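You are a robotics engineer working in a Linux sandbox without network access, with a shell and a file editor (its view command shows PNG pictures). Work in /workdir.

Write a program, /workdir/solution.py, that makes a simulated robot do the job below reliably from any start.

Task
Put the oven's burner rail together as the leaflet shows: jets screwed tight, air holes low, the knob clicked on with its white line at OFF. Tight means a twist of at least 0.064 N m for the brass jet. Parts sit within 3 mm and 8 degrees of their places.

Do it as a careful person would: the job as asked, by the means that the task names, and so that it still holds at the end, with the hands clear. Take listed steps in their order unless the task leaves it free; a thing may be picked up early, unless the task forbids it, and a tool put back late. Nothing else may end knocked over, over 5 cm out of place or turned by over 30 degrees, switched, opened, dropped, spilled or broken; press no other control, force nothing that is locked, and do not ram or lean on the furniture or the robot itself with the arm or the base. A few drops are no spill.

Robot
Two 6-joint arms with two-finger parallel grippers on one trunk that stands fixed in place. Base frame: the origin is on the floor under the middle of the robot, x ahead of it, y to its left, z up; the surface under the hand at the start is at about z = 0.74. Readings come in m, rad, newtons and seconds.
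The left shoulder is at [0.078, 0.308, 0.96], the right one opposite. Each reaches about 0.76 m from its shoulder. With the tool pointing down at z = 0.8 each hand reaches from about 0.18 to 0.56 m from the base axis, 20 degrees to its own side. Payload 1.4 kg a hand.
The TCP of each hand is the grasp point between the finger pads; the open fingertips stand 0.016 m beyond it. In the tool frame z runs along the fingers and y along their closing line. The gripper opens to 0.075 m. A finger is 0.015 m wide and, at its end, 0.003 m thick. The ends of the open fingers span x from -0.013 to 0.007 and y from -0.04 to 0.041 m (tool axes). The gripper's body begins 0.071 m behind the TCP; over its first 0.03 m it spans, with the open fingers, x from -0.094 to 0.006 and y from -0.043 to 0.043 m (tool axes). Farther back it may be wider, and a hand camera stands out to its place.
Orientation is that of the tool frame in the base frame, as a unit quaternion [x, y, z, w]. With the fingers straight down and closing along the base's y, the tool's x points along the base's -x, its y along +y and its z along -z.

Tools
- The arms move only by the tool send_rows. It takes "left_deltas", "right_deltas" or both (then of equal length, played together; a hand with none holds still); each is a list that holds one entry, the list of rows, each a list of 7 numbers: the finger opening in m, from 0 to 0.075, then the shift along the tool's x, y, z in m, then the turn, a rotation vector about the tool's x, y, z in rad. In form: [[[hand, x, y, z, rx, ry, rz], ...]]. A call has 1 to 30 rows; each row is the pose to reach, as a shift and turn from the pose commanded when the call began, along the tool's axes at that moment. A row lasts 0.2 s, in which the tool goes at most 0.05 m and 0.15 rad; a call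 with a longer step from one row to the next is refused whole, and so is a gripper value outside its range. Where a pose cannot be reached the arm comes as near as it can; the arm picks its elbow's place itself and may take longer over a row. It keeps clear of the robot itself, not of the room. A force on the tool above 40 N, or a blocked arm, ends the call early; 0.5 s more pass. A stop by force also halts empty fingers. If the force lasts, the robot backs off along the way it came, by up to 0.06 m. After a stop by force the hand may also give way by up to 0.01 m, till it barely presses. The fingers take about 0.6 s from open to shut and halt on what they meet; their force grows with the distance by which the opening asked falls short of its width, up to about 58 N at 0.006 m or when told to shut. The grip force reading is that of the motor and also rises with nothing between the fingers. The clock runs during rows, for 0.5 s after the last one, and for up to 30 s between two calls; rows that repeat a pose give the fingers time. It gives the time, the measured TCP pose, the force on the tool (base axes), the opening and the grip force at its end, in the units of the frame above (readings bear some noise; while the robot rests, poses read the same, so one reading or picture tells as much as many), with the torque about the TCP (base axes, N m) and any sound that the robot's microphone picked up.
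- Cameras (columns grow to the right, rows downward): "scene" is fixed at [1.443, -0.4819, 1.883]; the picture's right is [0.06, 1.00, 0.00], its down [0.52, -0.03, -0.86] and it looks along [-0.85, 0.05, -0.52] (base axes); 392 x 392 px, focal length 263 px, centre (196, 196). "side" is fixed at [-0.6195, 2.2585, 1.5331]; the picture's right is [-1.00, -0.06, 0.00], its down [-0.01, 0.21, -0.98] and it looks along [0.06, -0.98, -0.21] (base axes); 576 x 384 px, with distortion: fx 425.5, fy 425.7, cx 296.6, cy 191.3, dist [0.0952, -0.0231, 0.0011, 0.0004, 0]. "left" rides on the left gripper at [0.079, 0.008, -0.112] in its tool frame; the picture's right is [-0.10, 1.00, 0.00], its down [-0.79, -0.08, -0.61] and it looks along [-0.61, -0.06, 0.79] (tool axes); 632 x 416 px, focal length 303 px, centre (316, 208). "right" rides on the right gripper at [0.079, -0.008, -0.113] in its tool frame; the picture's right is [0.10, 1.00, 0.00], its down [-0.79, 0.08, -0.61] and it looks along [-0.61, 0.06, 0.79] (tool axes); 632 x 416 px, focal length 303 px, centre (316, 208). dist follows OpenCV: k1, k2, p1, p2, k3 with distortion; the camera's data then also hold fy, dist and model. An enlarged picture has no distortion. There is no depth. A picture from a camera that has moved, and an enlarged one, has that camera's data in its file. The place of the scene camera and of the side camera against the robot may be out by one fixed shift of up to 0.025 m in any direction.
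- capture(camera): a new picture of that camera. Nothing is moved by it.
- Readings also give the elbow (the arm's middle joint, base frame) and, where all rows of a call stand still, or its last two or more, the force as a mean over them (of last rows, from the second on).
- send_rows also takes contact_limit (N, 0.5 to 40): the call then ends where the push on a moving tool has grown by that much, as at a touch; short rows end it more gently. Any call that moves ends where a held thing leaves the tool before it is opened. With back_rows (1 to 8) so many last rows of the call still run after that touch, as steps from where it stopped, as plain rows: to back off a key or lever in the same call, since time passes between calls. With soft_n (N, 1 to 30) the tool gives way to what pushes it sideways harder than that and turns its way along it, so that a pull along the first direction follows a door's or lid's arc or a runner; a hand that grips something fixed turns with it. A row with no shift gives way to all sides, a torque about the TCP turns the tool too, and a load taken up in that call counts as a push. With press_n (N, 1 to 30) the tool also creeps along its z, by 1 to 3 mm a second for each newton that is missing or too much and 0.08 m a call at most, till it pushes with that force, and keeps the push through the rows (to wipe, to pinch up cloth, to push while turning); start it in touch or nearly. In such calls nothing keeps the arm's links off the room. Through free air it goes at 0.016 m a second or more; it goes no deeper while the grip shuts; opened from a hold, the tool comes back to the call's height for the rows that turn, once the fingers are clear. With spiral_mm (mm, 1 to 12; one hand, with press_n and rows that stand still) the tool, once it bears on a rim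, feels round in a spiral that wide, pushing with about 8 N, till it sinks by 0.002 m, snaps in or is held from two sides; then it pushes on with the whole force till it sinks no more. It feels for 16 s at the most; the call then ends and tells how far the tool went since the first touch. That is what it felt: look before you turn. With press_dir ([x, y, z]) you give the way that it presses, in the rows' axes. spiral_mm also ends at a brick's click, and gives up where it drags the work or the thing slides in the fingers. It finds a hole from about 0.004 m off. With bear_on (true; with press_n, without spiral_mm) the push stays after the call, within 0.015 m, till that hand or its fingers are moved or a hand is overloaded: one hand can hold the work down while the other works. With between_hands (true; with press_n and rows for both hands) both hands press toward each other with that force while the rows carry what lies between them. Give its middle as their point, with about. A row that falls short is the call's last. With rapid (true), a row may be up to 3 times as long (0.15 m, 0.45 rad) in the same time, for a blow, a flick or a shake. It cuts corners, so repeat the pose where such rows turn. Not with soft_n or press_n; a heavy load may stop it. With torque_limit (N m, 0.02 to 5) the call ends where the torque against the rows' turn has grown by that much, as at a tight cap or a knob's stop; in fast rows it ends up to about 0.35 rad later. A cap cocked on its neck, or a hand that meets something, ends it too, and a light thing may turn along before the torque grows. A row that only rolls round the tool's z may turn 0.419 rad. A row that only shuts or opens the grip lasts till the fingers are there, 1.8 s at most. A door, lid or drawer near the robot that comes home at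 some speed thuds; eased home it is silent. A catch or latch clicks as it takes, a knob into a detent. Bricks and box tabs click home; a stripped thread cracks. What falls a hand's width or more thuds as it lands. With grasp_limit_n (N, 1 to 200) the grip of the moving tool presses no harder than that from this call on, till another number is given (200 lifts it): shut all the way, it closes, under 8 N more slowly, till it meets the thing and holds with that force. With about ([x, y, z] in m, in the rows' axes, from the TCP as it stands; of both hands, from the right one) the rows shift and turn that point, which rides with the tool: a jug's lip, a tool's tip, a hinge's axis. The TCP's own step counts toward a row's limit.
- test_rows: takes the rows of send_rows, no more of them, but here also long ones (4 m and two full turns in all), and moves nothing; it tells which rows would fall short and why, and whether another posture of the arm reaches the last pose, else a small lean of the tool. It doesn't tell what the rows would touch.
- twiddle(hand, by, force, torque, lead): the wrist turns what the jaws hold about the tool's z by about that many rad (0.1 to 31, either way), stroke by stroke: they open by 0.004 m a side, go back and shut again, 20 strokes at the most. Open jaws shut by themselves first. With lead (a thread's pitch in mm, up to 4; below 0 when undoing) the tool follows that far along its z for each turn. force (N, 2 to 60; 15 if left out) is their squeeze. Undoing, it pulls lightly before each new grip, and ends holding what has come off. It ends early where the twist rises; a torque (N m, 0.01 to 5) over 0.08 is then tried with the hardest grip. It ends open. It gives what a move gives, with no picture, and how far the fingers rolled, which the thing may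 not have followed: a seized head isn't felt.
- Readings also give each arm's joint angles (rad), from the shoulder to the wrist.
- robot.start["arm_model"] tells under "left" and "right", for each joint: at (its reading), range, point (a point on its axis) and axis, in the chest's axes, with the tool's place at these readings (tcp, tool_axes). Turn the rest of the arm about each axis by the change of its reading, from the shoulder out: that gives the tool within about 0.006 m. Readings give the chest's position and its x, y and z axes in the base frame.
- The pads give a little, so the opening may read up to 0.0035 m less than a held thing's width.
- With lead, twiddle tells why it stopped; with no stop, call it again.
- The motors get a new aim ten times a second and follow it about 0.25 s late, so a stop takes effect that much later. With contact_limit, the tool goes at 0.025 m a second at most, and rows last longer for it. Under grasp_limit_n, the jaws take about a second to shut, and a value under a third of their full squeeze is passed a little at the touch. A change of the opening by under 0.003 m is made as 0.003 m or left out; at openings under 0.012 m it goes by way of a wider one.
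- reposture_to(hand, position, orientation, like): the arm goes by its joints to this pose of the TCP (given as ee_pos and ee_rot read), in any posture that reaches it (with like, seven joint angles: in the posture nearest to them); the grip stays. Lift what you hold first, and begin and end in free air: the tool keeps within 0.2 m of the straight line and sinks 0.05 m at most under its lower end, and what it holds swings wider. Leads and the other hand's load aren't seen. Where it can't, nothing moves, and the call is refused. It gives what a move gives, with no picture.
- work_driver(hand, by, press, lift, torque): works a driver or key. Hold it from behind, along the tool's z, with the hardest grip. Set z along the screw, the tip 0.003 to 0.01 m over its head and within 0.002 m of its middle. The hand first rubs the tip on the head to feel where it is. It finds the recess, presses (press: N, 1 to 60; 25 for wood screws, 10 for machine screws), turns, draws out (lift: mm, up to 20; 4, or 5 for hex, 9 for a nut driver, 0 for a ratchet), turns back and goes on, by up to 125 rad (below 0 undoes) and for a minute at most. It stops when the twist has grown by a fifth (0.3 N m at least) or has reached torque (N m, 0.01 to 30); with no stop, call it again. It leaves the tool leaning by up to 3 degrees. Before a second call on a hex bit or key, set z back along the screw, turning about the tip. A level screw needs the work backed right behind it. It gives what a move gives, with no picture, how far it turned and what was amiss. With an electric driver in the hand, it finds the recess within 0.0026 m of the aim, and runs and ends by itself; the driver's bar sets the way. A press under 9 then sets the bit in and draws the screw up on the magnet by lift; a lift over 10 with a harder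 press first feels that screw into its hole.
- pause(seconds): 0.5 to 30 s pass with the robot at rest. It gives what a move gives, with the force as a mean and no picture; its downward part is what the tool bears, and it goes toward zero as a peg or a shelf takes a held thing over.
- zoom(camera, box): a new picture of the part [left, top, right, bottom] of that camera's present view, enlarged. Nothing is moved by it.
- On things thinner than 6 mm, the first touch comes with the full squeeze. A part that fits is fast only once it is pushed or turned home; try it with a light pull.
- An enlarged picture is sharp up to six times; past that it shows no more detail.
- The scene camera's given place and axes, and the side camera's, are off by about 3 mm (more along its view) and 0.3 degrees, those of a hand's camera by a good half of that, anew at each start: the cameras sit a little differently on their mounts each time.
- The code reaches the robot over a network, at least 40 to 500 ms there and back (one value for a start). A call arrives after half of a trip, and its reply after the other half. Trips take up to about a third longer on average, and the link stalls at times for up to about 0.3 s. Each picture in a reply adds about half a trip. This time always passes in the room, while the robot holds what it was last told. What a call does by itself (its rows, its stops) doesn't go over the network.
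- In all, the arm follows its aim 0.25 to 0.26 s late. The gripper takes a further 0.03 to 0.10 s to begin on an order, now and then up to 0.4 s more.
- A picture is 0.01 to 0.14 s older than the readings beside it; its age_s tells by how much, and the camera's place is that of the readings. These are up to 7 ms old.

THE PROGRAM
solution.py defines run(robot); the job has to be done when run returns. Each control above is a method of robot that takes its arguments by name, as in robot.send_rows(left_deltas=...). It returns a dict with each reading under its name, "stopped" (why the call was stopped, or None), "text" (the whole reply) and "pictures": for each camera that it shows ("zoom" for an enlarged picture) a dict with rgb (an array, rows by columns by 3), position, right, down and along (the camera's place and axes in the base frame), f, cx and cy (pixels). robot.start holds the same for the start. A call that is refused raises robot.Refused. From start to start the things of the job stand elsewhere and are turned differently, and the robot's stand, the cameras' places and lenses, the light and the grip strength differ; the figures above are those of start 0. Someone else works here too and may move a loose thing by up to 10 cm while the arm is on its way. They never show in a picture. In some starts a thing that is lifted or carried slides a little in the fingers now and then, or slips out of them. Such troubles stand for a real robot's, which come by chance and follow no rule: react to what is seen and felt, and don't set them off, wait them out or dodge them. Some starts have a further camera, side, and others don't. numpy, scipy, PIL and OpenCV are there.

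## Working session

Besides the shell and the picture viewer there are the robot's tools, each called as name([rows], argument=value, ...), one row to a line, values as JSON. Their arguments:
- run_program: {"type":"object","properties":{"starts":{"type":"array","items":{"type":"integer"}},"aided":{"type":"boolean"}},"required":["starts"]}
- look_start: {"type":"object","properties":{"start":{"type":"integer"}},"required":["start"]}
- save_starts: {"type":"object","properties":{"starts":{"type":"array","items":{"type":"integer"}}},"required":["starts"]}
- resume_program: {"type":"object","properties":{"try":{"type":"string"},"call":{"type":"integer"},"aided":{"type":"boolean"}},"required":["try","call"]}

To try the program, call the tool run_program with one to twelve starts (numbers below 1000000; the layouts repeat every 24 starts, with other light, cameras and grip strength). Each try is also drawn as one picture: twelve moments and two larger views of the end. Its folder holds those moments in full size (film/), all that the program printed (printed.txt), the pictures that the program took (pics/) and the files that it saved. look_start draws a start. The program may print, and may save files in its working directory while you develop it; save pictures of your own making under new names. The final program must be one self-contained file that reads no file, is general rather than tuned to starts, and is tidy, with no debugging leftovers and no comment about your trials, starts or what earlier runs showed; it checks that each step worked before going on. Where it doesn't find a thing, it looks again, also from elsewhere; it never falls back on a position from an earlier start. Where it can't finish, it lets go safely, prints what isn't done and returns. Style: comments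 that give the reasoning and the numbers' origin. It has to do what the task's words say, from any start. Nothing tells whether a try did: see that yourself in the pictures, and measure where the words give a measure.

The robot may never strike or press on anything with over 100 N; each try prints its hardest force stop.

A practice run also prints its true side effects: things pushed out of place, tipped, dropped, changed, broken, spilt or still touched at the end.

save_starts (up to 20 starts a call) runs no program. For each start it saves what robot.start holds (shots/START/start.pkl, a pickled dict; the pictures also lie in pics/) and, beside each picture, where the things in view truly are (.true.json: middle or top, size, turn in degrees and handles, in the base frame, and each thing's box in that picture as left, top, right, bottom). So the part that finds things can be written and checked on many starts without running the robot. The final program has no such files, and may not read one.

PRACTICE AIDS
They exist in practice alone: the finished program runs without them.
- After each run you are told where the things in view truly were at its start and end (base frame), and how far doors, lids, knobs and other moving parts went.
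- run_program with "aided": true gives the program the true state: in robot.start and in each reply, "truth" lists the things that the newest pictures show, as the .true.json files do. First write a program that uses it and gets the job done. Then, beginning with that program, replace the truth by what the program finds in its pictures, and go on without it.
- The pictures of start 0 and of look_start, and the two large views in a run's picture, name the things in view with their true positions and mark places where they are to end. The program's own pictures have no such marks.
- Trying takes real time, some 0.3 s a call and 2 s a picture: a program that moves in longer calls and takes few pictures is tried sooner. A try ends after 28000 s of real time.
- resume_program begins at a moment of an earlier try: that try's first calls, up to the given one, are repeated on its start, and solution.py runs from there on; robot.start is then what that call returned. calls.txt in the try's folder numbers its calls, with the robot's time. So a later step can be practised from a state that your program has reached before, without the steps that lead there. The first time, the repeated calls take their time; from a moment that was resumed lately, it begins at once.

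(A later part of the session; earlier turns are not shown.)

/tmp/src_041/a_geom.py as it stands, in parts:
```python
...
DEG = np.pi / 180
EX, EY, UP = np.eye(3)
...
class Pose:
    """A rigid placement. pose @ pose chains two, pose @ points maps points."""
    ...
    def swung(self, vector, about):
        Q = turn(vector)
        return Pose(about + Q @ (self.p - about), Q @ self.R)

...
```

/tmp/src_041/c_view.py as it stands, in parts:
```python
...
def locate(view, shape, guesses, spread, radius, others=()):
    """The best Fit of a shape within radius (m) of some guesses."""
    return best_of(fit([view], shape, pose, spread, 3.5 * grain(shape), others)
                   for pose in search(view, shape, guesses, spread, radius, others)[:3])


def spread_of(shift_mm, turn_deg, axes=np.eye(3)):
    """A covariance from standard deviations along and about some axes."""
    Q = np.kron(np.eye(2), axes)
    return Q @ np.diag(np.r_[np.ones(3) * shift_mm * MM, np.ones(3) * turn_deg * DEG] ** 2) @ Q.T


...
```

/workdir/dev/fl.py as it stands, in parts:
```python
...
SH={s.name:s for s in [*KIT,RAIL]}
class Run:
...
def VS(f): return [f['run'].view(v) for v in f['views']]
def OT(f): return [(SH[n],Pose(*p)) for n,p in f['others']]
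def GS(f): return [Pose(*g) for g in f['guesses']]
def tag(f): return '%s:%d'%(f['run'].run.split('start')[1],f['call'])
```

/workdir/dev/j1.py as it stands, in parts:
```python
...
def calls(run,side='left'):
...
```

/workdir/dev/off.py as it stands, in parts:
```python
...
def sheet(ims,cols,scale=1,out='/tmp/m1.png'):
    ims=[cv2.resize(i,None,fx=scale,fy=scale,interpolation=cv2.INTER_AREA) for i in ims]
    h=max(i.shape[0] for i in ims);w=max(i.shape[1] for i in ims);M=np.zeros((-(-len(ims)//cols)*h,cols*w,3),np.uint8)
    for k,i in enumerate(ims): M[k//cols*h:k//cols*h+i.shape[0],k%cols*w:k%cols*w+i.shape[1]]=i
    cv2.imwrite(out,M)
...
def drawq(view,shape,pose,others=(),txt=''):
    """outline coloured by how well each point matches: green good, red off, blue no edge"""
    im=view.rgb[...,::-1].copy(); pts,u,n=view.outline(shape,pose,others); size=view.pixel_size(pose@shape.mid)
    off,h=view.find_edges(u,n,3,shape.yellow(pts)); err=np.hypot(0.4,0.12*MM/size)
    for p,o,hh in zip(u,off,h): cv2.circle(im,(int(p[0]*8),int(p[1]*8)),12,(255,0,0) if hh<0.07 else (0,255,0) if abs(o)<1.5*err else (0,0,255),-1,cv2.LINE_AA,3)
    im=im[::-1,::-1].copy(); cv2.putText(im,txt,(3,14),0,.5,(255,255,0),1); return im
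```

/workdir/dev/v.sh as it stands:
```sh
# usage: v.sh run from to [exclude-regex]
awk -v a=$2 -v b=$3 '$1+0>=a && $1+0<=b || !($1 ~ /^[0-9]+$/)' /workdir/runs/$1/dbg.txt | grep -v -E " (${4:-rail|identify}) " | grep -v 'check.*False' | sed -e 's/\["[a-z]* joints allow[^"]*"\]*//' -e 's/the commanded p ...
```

```bash
cd /workdir; W=130 sh dev/v.sh 041_start166 160 262 'settle|rail'; echo; W=130 sh dev/v.sh 041_start166 427 466 'rail|settle'
```

```text
160 381s DROPPED middle mixer tube [585.0,161.8,867.7] el89
165 386s identify shmitu 0.28 n72 [567.4,-99.3,749.1] el0  true[625.0,159.0,759.0] y90 t108
166 386s identify lomitu 0.78 n33 [605.1,-275.0,781.7] el87  true[434.0,220.0,777.0] y-95 t0
167 386s identify lomitu 0.26 n124 [616.7,178.2,791.5] el-0  true[434.0,220.0,777.0] y-95 t0
168 386s identify lomitu 0.32 n94 [638.4,203.0,752.4] el-0  true[434.0,220.0,777.0] y-95 t0
169 386s identify shmitu 0.26 n83 [542.1,128.0,773.5] el90  true[625.0,159.0,759.0] y90 t108
173 397s identify shmitu 0.16 n107 [490.5,451.6,764.7] el89  true[625.0,159.0,759.0] y90 t108
174 397s identify lomitu 0.42 n29 [510.5,587.4,787.0] el90  true[371.0,441.0,777.0] y165 t0
175 397s identify lomitu 0.29 n139 [516.0,229.2,765.4] el-0  true[434.0,220.0,777.0] y-95 t0
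176 397s identify lomitu 0.19 n134 [601.3,177.2,815.3] el89  true[434.0,220.0,777.0] y-95 t0
180 409s identify lomitu 0.49 n58 [627.3,146.0,750.6] el-0  true[434.0,220.0,777.0] y-95 t0
181 409s identify lomitu 0.27 n78 [536.1,143.2,764.8] el0  true[434.0,220.0,777.0] y-95 t0
182 409s identify lomitu 0.43 n91 [534.9,115.7,777.5] el-0  true[434.0,220.0,777.0] y-95 t0
183 409s identify shmitu 0.38 n74 [524.2,118.0,780.2] el-0  true[625.0,159.0,759.0] y90 t108
188 427s identify lomitu 0.34 n101 [384.3,640.8,754.0] el0  true[371.0,441.0,777.0] y165 t0
189 427s identify lomitu 0.36 n98 [528.0,230.4,765.9] el1  true[434.0,220.0,777.0] y-95 t0
190 427s identify shmitu 0.52 n113 [527.2,179.4,762.7] el0  true[625.0,159.0,759.0] y90 t108
191 427s identify shmitu 0.37 n103 [516.3,142.3,791.3] el90  true[625.0,159.0,759.0] y90 t108
192 427s identify shmitu 0.48 n112 [525.6,215.1,764.2] el-0  true[625.0,159.0,759.0] y90 t108
193 427s identify shmitu 0.28 n111 [577.5,544.4,757.0] el-0  true[625.0,159.0,759.0] y90 t108
193 427s vote shmitu 0
193 427s plan left shmitu [517.5,179.0,773.5] az3 t20 w25
197 461s check shmitu 0.14 n156 [511.1,184.8,762.0] el0 (True,) true[625.0,159.0,759.0] y90 t108
201 464s identify lomitu 0.13 n50 [672.3,445.0,754.1] el0  true[371.0,441.0,777.0] y165 t0
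202 464s identify shmitu 0.32 n80 [567.3,-94.5,750.5] el-0  true[625.0,159.0,759.0] y90 t108
203 464s identify shmitu 0.41 n90 [594.6,-298.8,758.7] el88  true[625.0,159.0,759.0] y90 t108
204 464s identify lomitu 0.21 n139 [606.0,285.6,819.7] el90  true[434.0,220.0,777.0] y-95 t0
205 464s identify lomitu 0.26 n130 [499.7,189.6,758.7] el-0  true[434.0,220.0,777.0] y-95 t0
206 464s identify shmitu 0.26 n83 [505.7,63.1,761.8] el0  true[625.0,159.0,759.0] y90 t108
207 464s identify shmitu 0.31 n117 [510.6,136.7,782.3] el-0  true[625.0,159.0,759.0] y90 t108
208 464s identify shmitu 0.26 n74 [580.7,76.1,794.5] el0  true[625.0,159.0,759.0] y90 t108
212 477s identify shmitu 0.31 n93 [472.2,570.4,755.5] el-1  true[625.0,159.0,759.0] y90 t108
213 477s identify shmitu 0.30 n111 [573.8,552.2,760.4] el0  true[625.0,159.0,759.0] y90 t108
214 477s identify shmitu 0.50 n90 [478.8,600.7,747.9] el-1  true[625.0,159.0,759.0] y90 t108
215 477s identify lomitu 0.69 n83 [441.9,214.5,776.1] el89  true[434.0,220.0,777.0] y-95 t0
216 477s identify shmitu 0.27 n123 [500.8,197.4,776.3] el89  true[625.0,159.0,759.0] y90 t108
217 477s identify shmitu 0.23 n93 [582.5,147.2,801.2] el90  true[625.0,159.0,759.0] y90 t108
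218 477s identify shmitu 0.25 n117 [516.3,229.5,763.7] el-1  true[625.0,159.0,759.0] y90 t108
222 491s identify shmitu 0.45 n104 [526.1,188.8,762.0] el3  true[625.0,159.0,759.0] y90 t108
223 491s identify lomitu 0.53 n131 [533.8,55.2,761.5] el1  true[434.0,220.0,777.0] y-95 t0
224 491s identify shmitu 0.47 n109 [516.2,156.3,763.3] el1  true[625.0,159.0,759.0] y90 t108
225 491s identify shmitu 0.57 n107 [517.2,139.5,782.8] el1  true[625.0,159.0,759.0] y90 t108
226 491s identify shmitu 0.27 n61 [465.3,183.0,751.8] el0  true[625.0,159.0,759.0] y90 t108
226 491s vote shmitu -1
226 491s plan left shmitu [499.3,138.5,791.3] az3 t45 w25
230 519s check shmitu 0.24 n171 [516.4,132.1,779.5] el-1 (True,) true[625.0,159.0,759.0] y90 t108
230 519s replan [0. 0. 0.] [0. 0. 0.]
234 525s identify shmitu 0.24 n77 [568.9,-97.3,749.9] el0  true[625.0,159.0,759.0] y90 t108
235 525s identify shmitu 0.26 n70 [580.3,145.0,790.8] el0  true[625.0,159.0,759.0] y90 t108
236 525s identify shmitu 0.37 n117 [509.1,134.9,783.6] el0  true[625.0,159.0,759.0] y90 t108
240 535s identify lomitu 0.33 n34 [511.3,586.1,786.0] el90  true[371.0,441.0,777.0] y165 t0
241 535s identify lomitu 0.25 n96 [578.4,76.3,791.1] el0  true[434.0,220.0,777.0] y-95 t0
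242 535s identify shmitu 0.55 n110 [531.1,111.8,779.1] el-1  true[625.0,159.0,759.0] y90 t108
243 535s identify shmitu 0.19 n126 [566.9,162.0,802.9] el90  true[625.0,159.0,759.0] y90 t108
244 535s identify shmitu 0.30 n112 [518.1,217.8,759.1] el-0  true[625.0,159.0,759.0] y90 t108
245 535s identify shmitu 0.41 n117 [511.0,98.3,783.7] el-0  true[625.0,159.0,759.0] y90 t108
245 535s vote shmitu 0
245 535s plan left shmitu [530.3,129.7,787.6] az-87 t45 w25
248 574s check shmitu 0.32 n158 [529.5,119.6,780.5] el-2 (True,) true[625.0,159.0,759.0] y90 t108
252 577s identify shmitu 0.30 n78 [581.4,-115.3,754.0] el-0  true[625.0,159.0,759.0] y90 t108
253 577s identify lomitu 0.81 n103 [517.1,204.4,762.9] el-1  true[434.0,220.0,777.0] y-95 t0
254 577s identify shmitu 0.40 n64 [520.0,168.5,760.6] el-0  true[625.0,159.0,759.0] y90 t108
258 587s identify shmitu 0.35 n110 [497.3,110.2,781.6] el1  true[625.0,159.0,759.0] y90 t108
259 587s identify shmitu 0.28 n117 [583.9,54.7,788.4] el-0  true[625.0,159.0,759.0] y90 t108
260 587s identify shmitu 0.53 n114 [502.4,109.6,785.2] el4  true[625.0,159.0,759.0] y90 t108
261 587s identify shmitu 0.29 n69 [583.5,68.8,788.5] el0  true[625.0,159.0,759.0] y90 t108
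262 587s identify lomitu 0.32 n140 [523.4,126.3,784.1] el0  true[434.0,220.0,777.0] y-95 t0
262 587s vote shmitu 0
262 587s plan left shmitu [502.4,110.5,792.5] az-86 t52 w25

427 903s identify shmitu 0.23 n122 [577.3,198.8,804.4] el90  true[625.0,159.0,759.0] y90 t108
427 903s vote shmitu 0
427 903s mishap no hand can get at the short mixer tube
432 914s identify shmitu 0.27 n121 [616.1,490.8,768.9] el89  true[625.0,159.0,759.0] y90 t108
433 914s identify shmitu 0.32 n41 [675.4,-0.7,753.8] el-0  true[625.0,159.0,759.0] y90 t108
434 914s identify shmitu 0.73 n90 [517.6,242.5,756.5] el-1  true[625.0,159.0,759.0] y90 t108
435 914s identify shmitu 0.44 n72 [539.7,266.0,766.0] el-0  true[625.0,159.0,759.0] y90 t108
436 914s identify lomitu 0.42 n94 [540.0,253.4,766.4] el-0  true[434.0,220.0,777.0] y-95 t0
436 914s vote shmitu 0
436 914s plan left shmitu [517.9,234.4,767.6] az-88 t-0 w25
439 925s check shmitu 0.67 n100 [518.1,242.4,753.8] el-0 (True,) true[625.0,159.0,759.0] y90 t108
439 925s vote shmitu 0
442 929s check shmitu 0.21 n105 [517.5,237.6,751.9] el-1 (True,) true[625.0,159.0,759.0] y90 t108
446 934s identify shmitu 0.30 n117 [617.5,492.9,767.4] el90  true[625.0,159.0,759.0] y90 t108
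447 934s identify shmitu 0.30 n37 [676.0,0.4,753.7] el-0  true[625.0,159.0,759.0] y90 t108
448 934s identify shmitu 0.73 n90 [517.4,243.3,756.9] el-1  true[625.0,159.0,759.0] y90 t108
449 934s identify shmitu 0.53 n79 [571.5,255.1,787.6] el-0  true[625.0,159.0,759.0] y90 t108
450 934s identify lomitu 0.44 n96 [539.4,254.0,767.5] el1  true[434.0,220.0,777.0] y-95 t0
451 934s identify lomitu 0.28 n71 [579.3,101.6,786.7] el-0  true[434.0,220.0,777.0] y-95 t0
452 934s identify lomitu 0.27 n144 [520.7,136.4,779.7] el0  true[434.0,220.0,777.0] y-95 t0
452 934s vote shmitu 0
452 934s plan left shmitu [517.8,235.1,768.0] az-88 t-0 w25
455 947s check shmitu 0.66 n100 [518.4,243.5,754.0] el-0 (True,) true[625.0,159.0,759.0] y90 t108
455 947s vote shmitu 0
458 952s check shmitu 0.20 n155 [517.8,236.4,757.4] el-1 (True,) true[625.0,159.0,759.0] y90 t108
462 956s identify shmitu 0.29 n119 [617.2,494.0,767.8] el89  true[625.0,159.0,759.0] y90 t108
463 956s identify shmitu 0.32 n35 [677.4,1.0,753.5] el-0  true[625.0,159.0,759.0] y90 t108
464 956s identify shmitu 0.73 n94 [517.8,244.2,757.2] el-1  true[625.0,159.0,759.0] y90 t108
465 956s identify shmitu 0.47 n81 [571.5,256.0,788.2] el0  true[625.0,159.0,759.0] y90 t108
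466 956s identify lomitu 0.42 n95 [539.7,255.0,767.7] el0  true[434.0,220.0,777.0] y-95 t0
466 956s vote shmitu 0
466 956s plan left shmitu [518.1,236.0,768.3] az-87 t-0 w25
```

```bash
cd /workdir; cat dev/fl.py dev/fitrec.py; sed -n 1,60p dev/off.py; cat dev/t40.py
```

```text
# loader of recorded fits
exec(open('/workdir/dev/off.py').read())
import os
SH={s.name:s for s in [*KIT,RAIL]}
class Run:
    def __init__(s,run):
        s.run=run; L=pickle.load(open('/workdir/runs/%s/log.pkl'%run,'rb')); s.calls=[L[0]]+[l for l in L if l[0] not in('note','start')]
        f='/workdir/runs/%s/fits.pkl'%run
        s.fits=pickle.load(open(f if os.path.exists(f) else '/tmp/fits_%s.pkl'%run,'rb'))
        for f in s.fits: f['call']=max(v[0] for v in f['views']); f['run']=s
    def view(s,v):
        r=s.calls[v[0]]; pic=r[2]['pictures']['zoom' if r[0]=='zoom' else r[1]['camera']]
        return View(pic,Pose(*v[1]),Pose(*v[2]),v[3])
def VS(f): return [f['run'].view(v) for v in f['views']]
def OT(f): return [(SH[n],Pose(*p)) for n,p in f['others']]
def GS(f): return [Pose(*g) for g in f['guesses']]
def tag(f): return '%s:%d'%(f['run'].run.split('start')[1],f['call'])

FITS=[]; _depth=[0]; _look=Arm.look; _locate=locate; _fit=fit
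def _P(p): return (p.p,p.R)
def _lk(s,*a):
    v=_look(s,*a); v.call=ncalls(); return v
Arm.look=_lk
def _wrap(f,kind):
    def g(views,shape,guesses,spread,radius,others=(),*more):
        import sys as _s
        _depth[0]+=1
        try: r=f(views,shape,guesses,spread,radius,others,*more)
        finally: _depth[0]-=1
        if not _depth[0] and r.pose is not None:
            fr=_s._getframe(1)
            while fr.f_code.co_name.startswith('<'): fr=fr.f_back
            FITS.append(dict(kind=kind,by=fr.f_code.co_name,views=[(v.call,_P(v.eye),_P(v.hand),v.opening) for v in (views if type(views) is list else [views])],shape=shape.name,
                guesses=[_P(x) for x in (guesses if kind=='locate' else [guesses])],spread=spread,radius=radius,others=[(s.name,_P(p)) for s,p in others],pose=_P(r.pose),match=r.match,count=r.count))
        return r
    return g
locate=_wrap(_locate,'locate'); fit=_wrap(_fit,'fit')
import pickle,sys,glob,json,time
for f in sorted(glob.glob('/workdir/src/[a-h]_*.py')): exec(compile(open(f).read(),f,'exec'))
np.set_printoptions(linewidth=200,suppress=True,precision=1)
def DEBUG(*a): pass
class Fake:
    """plays whole pictures of a log; zoom by resampling"""
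    def __init__(s,run):
        s.L=pickle.load(open(run+'/log.pkl','rb')); s.start=s.L[0][2]; s.nz=0
    def stops(s):
        last=s.start
        for k,a,r in s.L[1:]:
            if k=='note': continue
            if 'left_ee_pos' in r: last=r
            if k=='capture': s.pic=r['pictures'][a['camera']]; yield a['camera'],last
    def capture(s,camera): return {'pictures':{camera:s.pic}}
    def zoom(s,camera,box):
        s.nz+=1
        p=s.pic;l,t,r,b=box;k=632/(r-l)
        im=cv2.resize(p['rgb'][t:b,l:r],None,fx=k,fy=k,interpolation=cv2.INTER_CUBIC)
        return {'pictures':{'zoom':dict(p,rgb=im,f=p['f']*k,cx=(p['cx']-l)*k,cy=(p['cy']-t)*k)}}
def truth(start):
    th={}
    for f in glob.glob(f'/workdir/shots/{start%24}/pics/*.true.json'):
        for t in json.load(open(f))['things']: th[(t['name'],tuple(t.get('centre',t.get('top'))))]=t
    return list(th.values())
def draw(view,items,txt=''):
    im=view.rgb[...,::-1].copy()
    for shape,pose in items:
        for p in view.outline(shape,pose,[(s,q) for s,q in items if q is not pose],spacing=5)[1]: cv2.circle(im,(int(p[0]*8),int(p[1]*8)),5,(0,255,0),-1,cv2.LINE_AA,3)
    im=im[::-1,::-1].copy(); cv2.putText(im,txt,(3,14),0,.5,(255,255,0),1); return im
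def sheet(ims,cols,scale=1,out='/tmp/m1.png'):
    ims=[cv2.resize(i,None,fx=scale,fy=scale,interpolation=cv2.INTER_AREA) for i in ims]
    h=max(i.shape[0] for i in ims);w=max(i.shape[1] for i in ims);M=np.zeros((-(-len(ims)//cols)*h,cols*w,3),np.uint8)
    for k,i in enumerate(ims): M[k//cols*h:k//cols*h+i.shape[0],k%cols*w:k%cols*w+i.shape[1]]=i
    cv2.imwrite(out,M)
def surveyed(st,verbose=False):
    R=Fake(f'/workdir/runs/020_start{st}'); cal=Calibration(); W=World(cal); S=Scout(W); A={s:Arm(R,s,cal) for s in('left','right')}
    views=[];o=''
    for side,last in R.stops():
        arm=A[side]; arm.take(last); v=arm.look(); F=S.sight_rail(arm,[v]); o+=' %d'%(F is not None)
        if side in cal.sighted: views.append(v)
    return R,W,A,views,o
def drawq(view,shape,pose,others=(),txt=''):
    """outline coloured by how well each point matches: green good, red off, blue no edge"""
    im=view.rgb[...,::-1].copy(); pts,u,n=view.outline(shape,pose,others); size=view.pixel_size(pose@shape.mid)
    off,h=view.find_edges(u,n,3,shape.yellow(pts)); err=np.hypot(0.4,0.12*MM/size)
    for p,o,hh in zip(u,off,h): cv2.circle(im,(int(p[0]*8),int(p[1]*8)),12,(255,0,0) if hh<0.07 else (0,255,0) if abs(o)<1.5*err else (0,0,255),-1,cv2.LINE_AA,3)
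    im=im[::-1,::-1].copy(); cv2.putText(im,txt,(3,14),0,.5,(255,255,0),1); return im
exec(open('/workdir/dev/fl.py').read())
import glob
def parts_match(v,shape,pose,others):
    points,u,normals=v.outline(shape,pose,others)
    if len(points)<12: return 0,0,0,0
    off,h=v.find_edges(u,normals,3,shape.yellow(points)); err=np.hypot(.4,.12*MM/v.pixel_size(pose@shape.mid))
    q=h**2/(h**2+.06**2)*np.exp(-.5*(off/(1.5*err))**2); w=shares(u,7)
    ax=unit(v.pixels(pose@(UP*shape.height))-v.pixels(pose.p))
    out=[]
    for z in (0,shape.height):
        m=(abs(points[:,2]-z)<1e-4)&(abs(normals@ax)>.5)
        out+=[np.average(q[m],weights=w[m]) if m.sum()>2 else -1,int(m.sum())]
    return out
res=[]
for run in sys.argv[1:]:
    R=Run(run)
    for f in R.fits:
        if 'tube' not in f['shape'] or f['by'] not in('identify','check','standing') or f['match']<.42: continue
        shape=SH[f['shape']]; pose=Pose(*f['pose']); mid=pose@shape.mid; lying=abs(pose.R[2,2])<.5
        T=[t for l in R.calls[max(1,f['call']-6):f['call']+1] if l[2] for t in l[2].get('truth',[]) if t['name']==shape.name]
        ok=any(np.linalg.norm(t['centre']-mid)<.024 and (t.get('tilt',0)>45)==lying for t in T)
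        v=VS(f)[0]
        res.append((tag(f),f['by'],f['shape'][:1],lying,ok,R.calls[f['call']][0],f['match'],f['count'],*parts_match(v,shape,pose,OT(f))))
pickle.dump(res,open('/tmp/t40_%s.pkl'%os.environ.get('O','1'),'wb'))
```

```bash
cd /workdir; export OMP_NUM_THREADS=1; cat > dev/t42.py <<'EOF'
exec(open('/workdir/dev/fl.py').read())
ims=[]
for a in sys.argv[3:]:
    run,cs=a.split(':'); R=Run(run)
    for c in map(int,cs.split(',')):
        fs=[f for f in R.fits if f['call']==c and f['by'] not in('trace',)]
        f=max(fs,key=lambda f:f['match']*(f['count']>25)); v=VS(f)[0]
        ims.append(drawq(v,SH[f['shape']],Pose(*f['pose']),OT(f),'%s %s %.2f'%(tag(f),f['shape'][:5],f['match'])))
sheet(ims,int(sys.argv[1]),float(sys.argv[2]))
EOF
python3 dev/t42.py 4 0.7 041_start168:78,93,106,114,134,419,432,438,444,450 041_start166:166,190,225,253,434,439
```

```text
(no output)
```

View /tmp/m1.png

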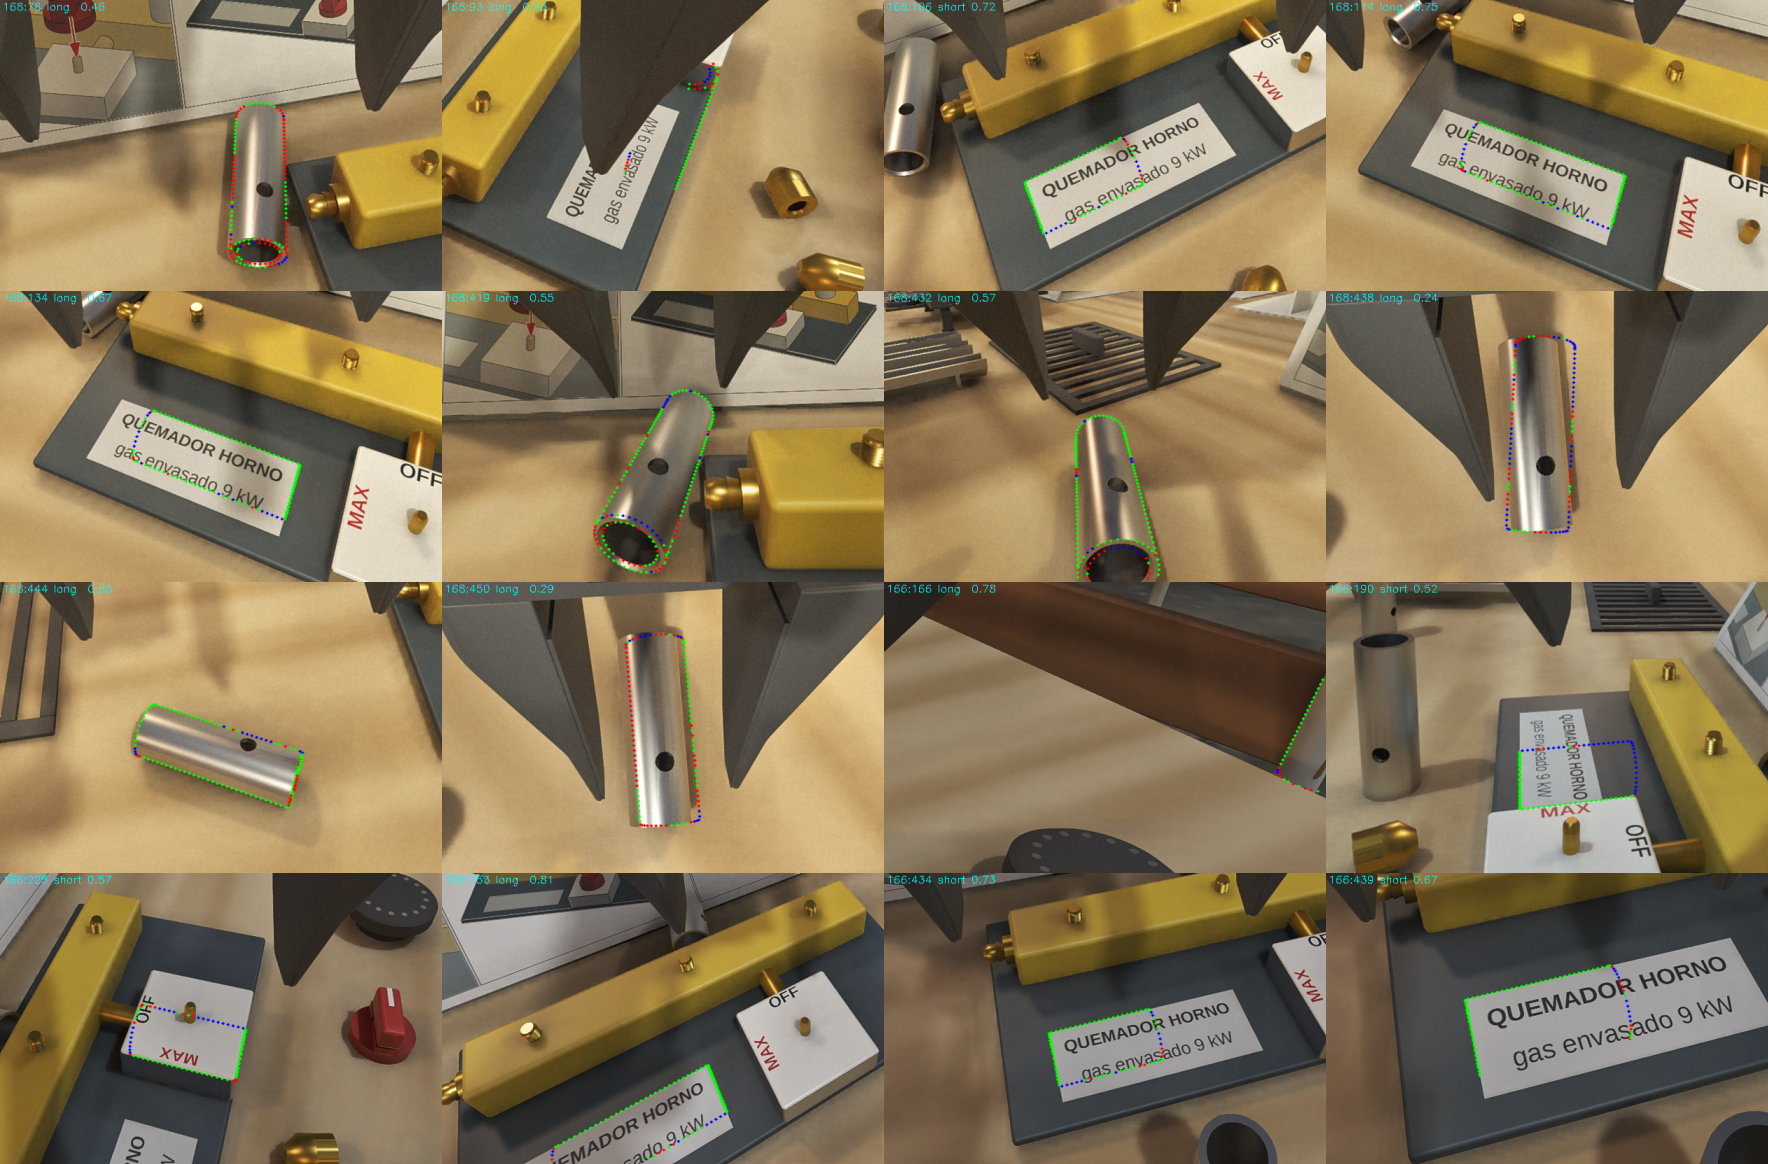

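```bash
cd /workdir; export OMP_NUM_THREADS=1; cat > dev/t43.py <<'EOF'
# true lying tubes: effect of finer heading steps in check / examine
exec(open('/workdir/dev/fl.py').read())
out=[]
for run in sys.argv[1:]:
    R=Run(run); seen=set()
    for f in R.fits:
        if 'tube' not in f['shape'] or f['by'] not in('identify','examine','check') or R.calls[f['call']][0]!='zoom': continue
        shape=SH[f['shape']]; G=GS(f)
        if abs(G[0].R[2,2])>.5: continue
        mid=G[0]@shape.mid
        T=[t for l in R.calls[max(1,f['call']-9):f['call']+1] if l[2] for t in l[2].get('truth',[]) if t['name']==shape.name and t.get('tilt',0)>45]
        if not any(np.linalg.norm((t['centre']-mid)[:2])<.04 for t in T): continue
        v=VS(f)[0]; ot=OT(f); res=[]
        for step,tilt in ((None,1.5),(4,1.5),(3,1.5),(4,5)):
            if step is None: g=G
            elif f['by']=='check': g=[G[0].swung(UP*a*DEG,mid) for a in sorted(np.arange(-16,17,step),key=abs)]
            else: g=[G[0].swung(UP*a*DEG,mid) for a in np.arange(0,180,step)]
            res.append(locate(v,shape,g,spread_of(np.array([12,12,4]),np.array([tilt,tilt,5])),.02,ot))
        print(tag(f),f['by'],f['shape'][:5],' '.join('%.2f'%r.match for r in res),'n',res[1].count,flush=True)
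EOF
(python3 dev/t43.py 041_start165 041_start166 041_start168 041_start175 > /tmp/o1.txt &  python3 dev/t43.py 041_start177 041_start172 040_start155 040_start160 035_start94 > /tmp/o2.txt; wait); cat /tmp/o1.txt /tmp/o2.txt | cut -c1-60 | paste - - | column -t | head -70
```

```text
bash: column: command not found
```

```bash
cat /tmp/o1.txt /tmp/o2.txt | cut -c1-60 | paste - - | head -70
```

```text
165:133 examine short 0.45 0.45 0.45 0.48 n 119	165:137 examine short 0.30 0.32 0.52 0.33 n 122
165:139 examine short 0.46 0.46 0.47 0.48 n 118	165:143 examine short 0.72 0.72 0.72 0.72 n 107
165:152 check short 0.76 0.76 0.76 0.76 n 107	166:72 examine long  0.82 0.56 0.82 0.57 n 134
166:75 check long  0.79 0.79 0.79 0.80 n 108	166:78 check long  0.57 0.57 0.50 0.55 n 161
166:81 check long  0.72 0.72 0.70 0.70 n 163	166:84 check long  0.81 0.81 0.81 0.81 n 110
166:91 check long  0.78 0.78 0.78 0.78 n 160	166:107 check long  0.65 0.65 0.65 0.65 n 133
166:113 check long  0.70 0.70 0.70 0.70 n 151	166:167 examine short 0.18 0.12 0.10 0.12 n 101
166:168 examine short 0.29 0.30 0.30 0.31 n 109	166:176 examine short 0.17 0.17 0.15 0.18 n 133
166:180 examine short 0.37 0.40 0.41 0.48 n 61	166:418 examine short 0.38 0.37 0.44 0.37 n 79
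168:78 examine long  0.46 0.49 0.49 0.49 n 136	168:116 examine long  0.34 0.38 0.38 0.40 n 140
168:283 examine long  0.33 0.42 0.42 0.36 n 64	168:305 examine long  0.34 0.31 0.31 0.33 n 80
168:347 examine long  0.33 0.31 0.31 0.31 n 100	168:352 examine long  0.48 0.48 0.46 0.48 n 112
168:407 examine long  0.54 0.69 0.69 0.69 n 122	168:419 check long  0.55 0.55 0.50 0.55 n 160
168:432 check long  0.57 0.57 0.49 0.57 n 134	168:438 check long  0.24 0.40 0.34 0.39 n 110
168:444 examine long  0.68 0.68 0.68 0.70 n 132	168:450 check long  0.29 0.37 0.31 0.38 n 110
175:109 examine short 0.44 0.43 0.44 0.44 n 118	175:119 examine short 0.49 0.50 0.49 0.49 n 115
175:128 examine short 0.81 0.82 0.82 0.81 n 70	175:136 check short 0.44 0.45 0.45 0.45 n 171
175:140 examine short 0.44 0.42 0.44 0.44 n 117	175:141 examine short 0.41 0.41 0.46 0.44 n 117
175:151 examine short 0.88 0.88 0.88 0.88 n 71	175:153 examine short 0.89 0.88 0.89 0.89 n 71
175:157 check short 0.50 0.50 0.50 0.50 n 170	175:160 check short 0.57 0.57 0.57 0.57 n 169
175:176 check short 0.48 0.48 0.50 0.50 n 170	175:180 examine short 0.72 0.72 0.72 0.71 n 111
175:191 check short 0.84 0.84 0.84 0.84 n 103	177:71 examine long  0.42 0.57 0.57 0.54 n 135
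177:73 examine long  0.42 0.55 0.55 0.54 n 137	177:79 examine long  0.66 0.66 0.66 0.66 n 134
177:86 check long  0.49 0.49 0.49 0.49 n 162	177:91 examine long  0.42 0.41 0.42 0.42 n 135
177:95 examine long  0.41 0.51 0.51 0.51 n 141	177:103 examine long  0.23 0.37 0.37 0.36 n 128
177:104 examine long  0.46 0.46 0.46 0.43 n 135	177:115 examine long  0.76 0.76 0.76 0.76 n 88
177:116 examine long  0.78 0.78 0.78 0.78 n 92	177:125 check long  0.53 0.53 0.53 0.54 n 159
177:138 check long  0.27 0.39 0.39 0.40 n 153	177:144 examine long  0.60 0.60 0.63 0.60 n 137
177:148 check long  0.84 0.84 0.84 0.84 n 111	177:151 check long  0.77 0.77 0.42 0.77 n 114
172:112 examine short 0.86 0.86 0.86 0.86 n 71	172:122 check short 0.74 0.74 0.74 0.75 n 163
155:582 identify long  0.62 0.62 0.62 0.62 n 51	155:585 check long  0.31 0.27 0.24 0.27 n 77
155:588 check long  0.43 0.43 0.43 0.44 n 159	155:592 check long  0.81 0.81 0.81 0.81 n 161
155:595 check long  0.76 0.76 0.76 0.76 n 152	155:601 check long  0.49 0.49 0.52 0.50 n 164
155:616 check long  0.43 0.43 0.42 0.47 n 161	155:622 check long  0.76 0.76 0.76 0.77 n 114
160:516 identify short 0.34 0.59 0.59 0.61 n 143	94:541 identify short 0.66 0.67 0.67 0.66 n 141
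94:544 check short 0.58 0.62 0.62 0.62 n 167	94:547 check short 0.77 0.77 0.77 0.77 n 161
94:550 check short 0.54 0.54 0.55 0.55 n 171	94:553 check short 0.84 0.84 0.84 0.84 n 171
94:559 check short 0.69 0.69 0.69 0.68 n 162	
```

```bash
cd /workdir; export OMP_NUM_THREADS=1; python3 dev/t42.py 3 1 041_start165:133,139 041_start175:109,136,176 041_start177:86,91,104,138
```

```text
(no output)
```

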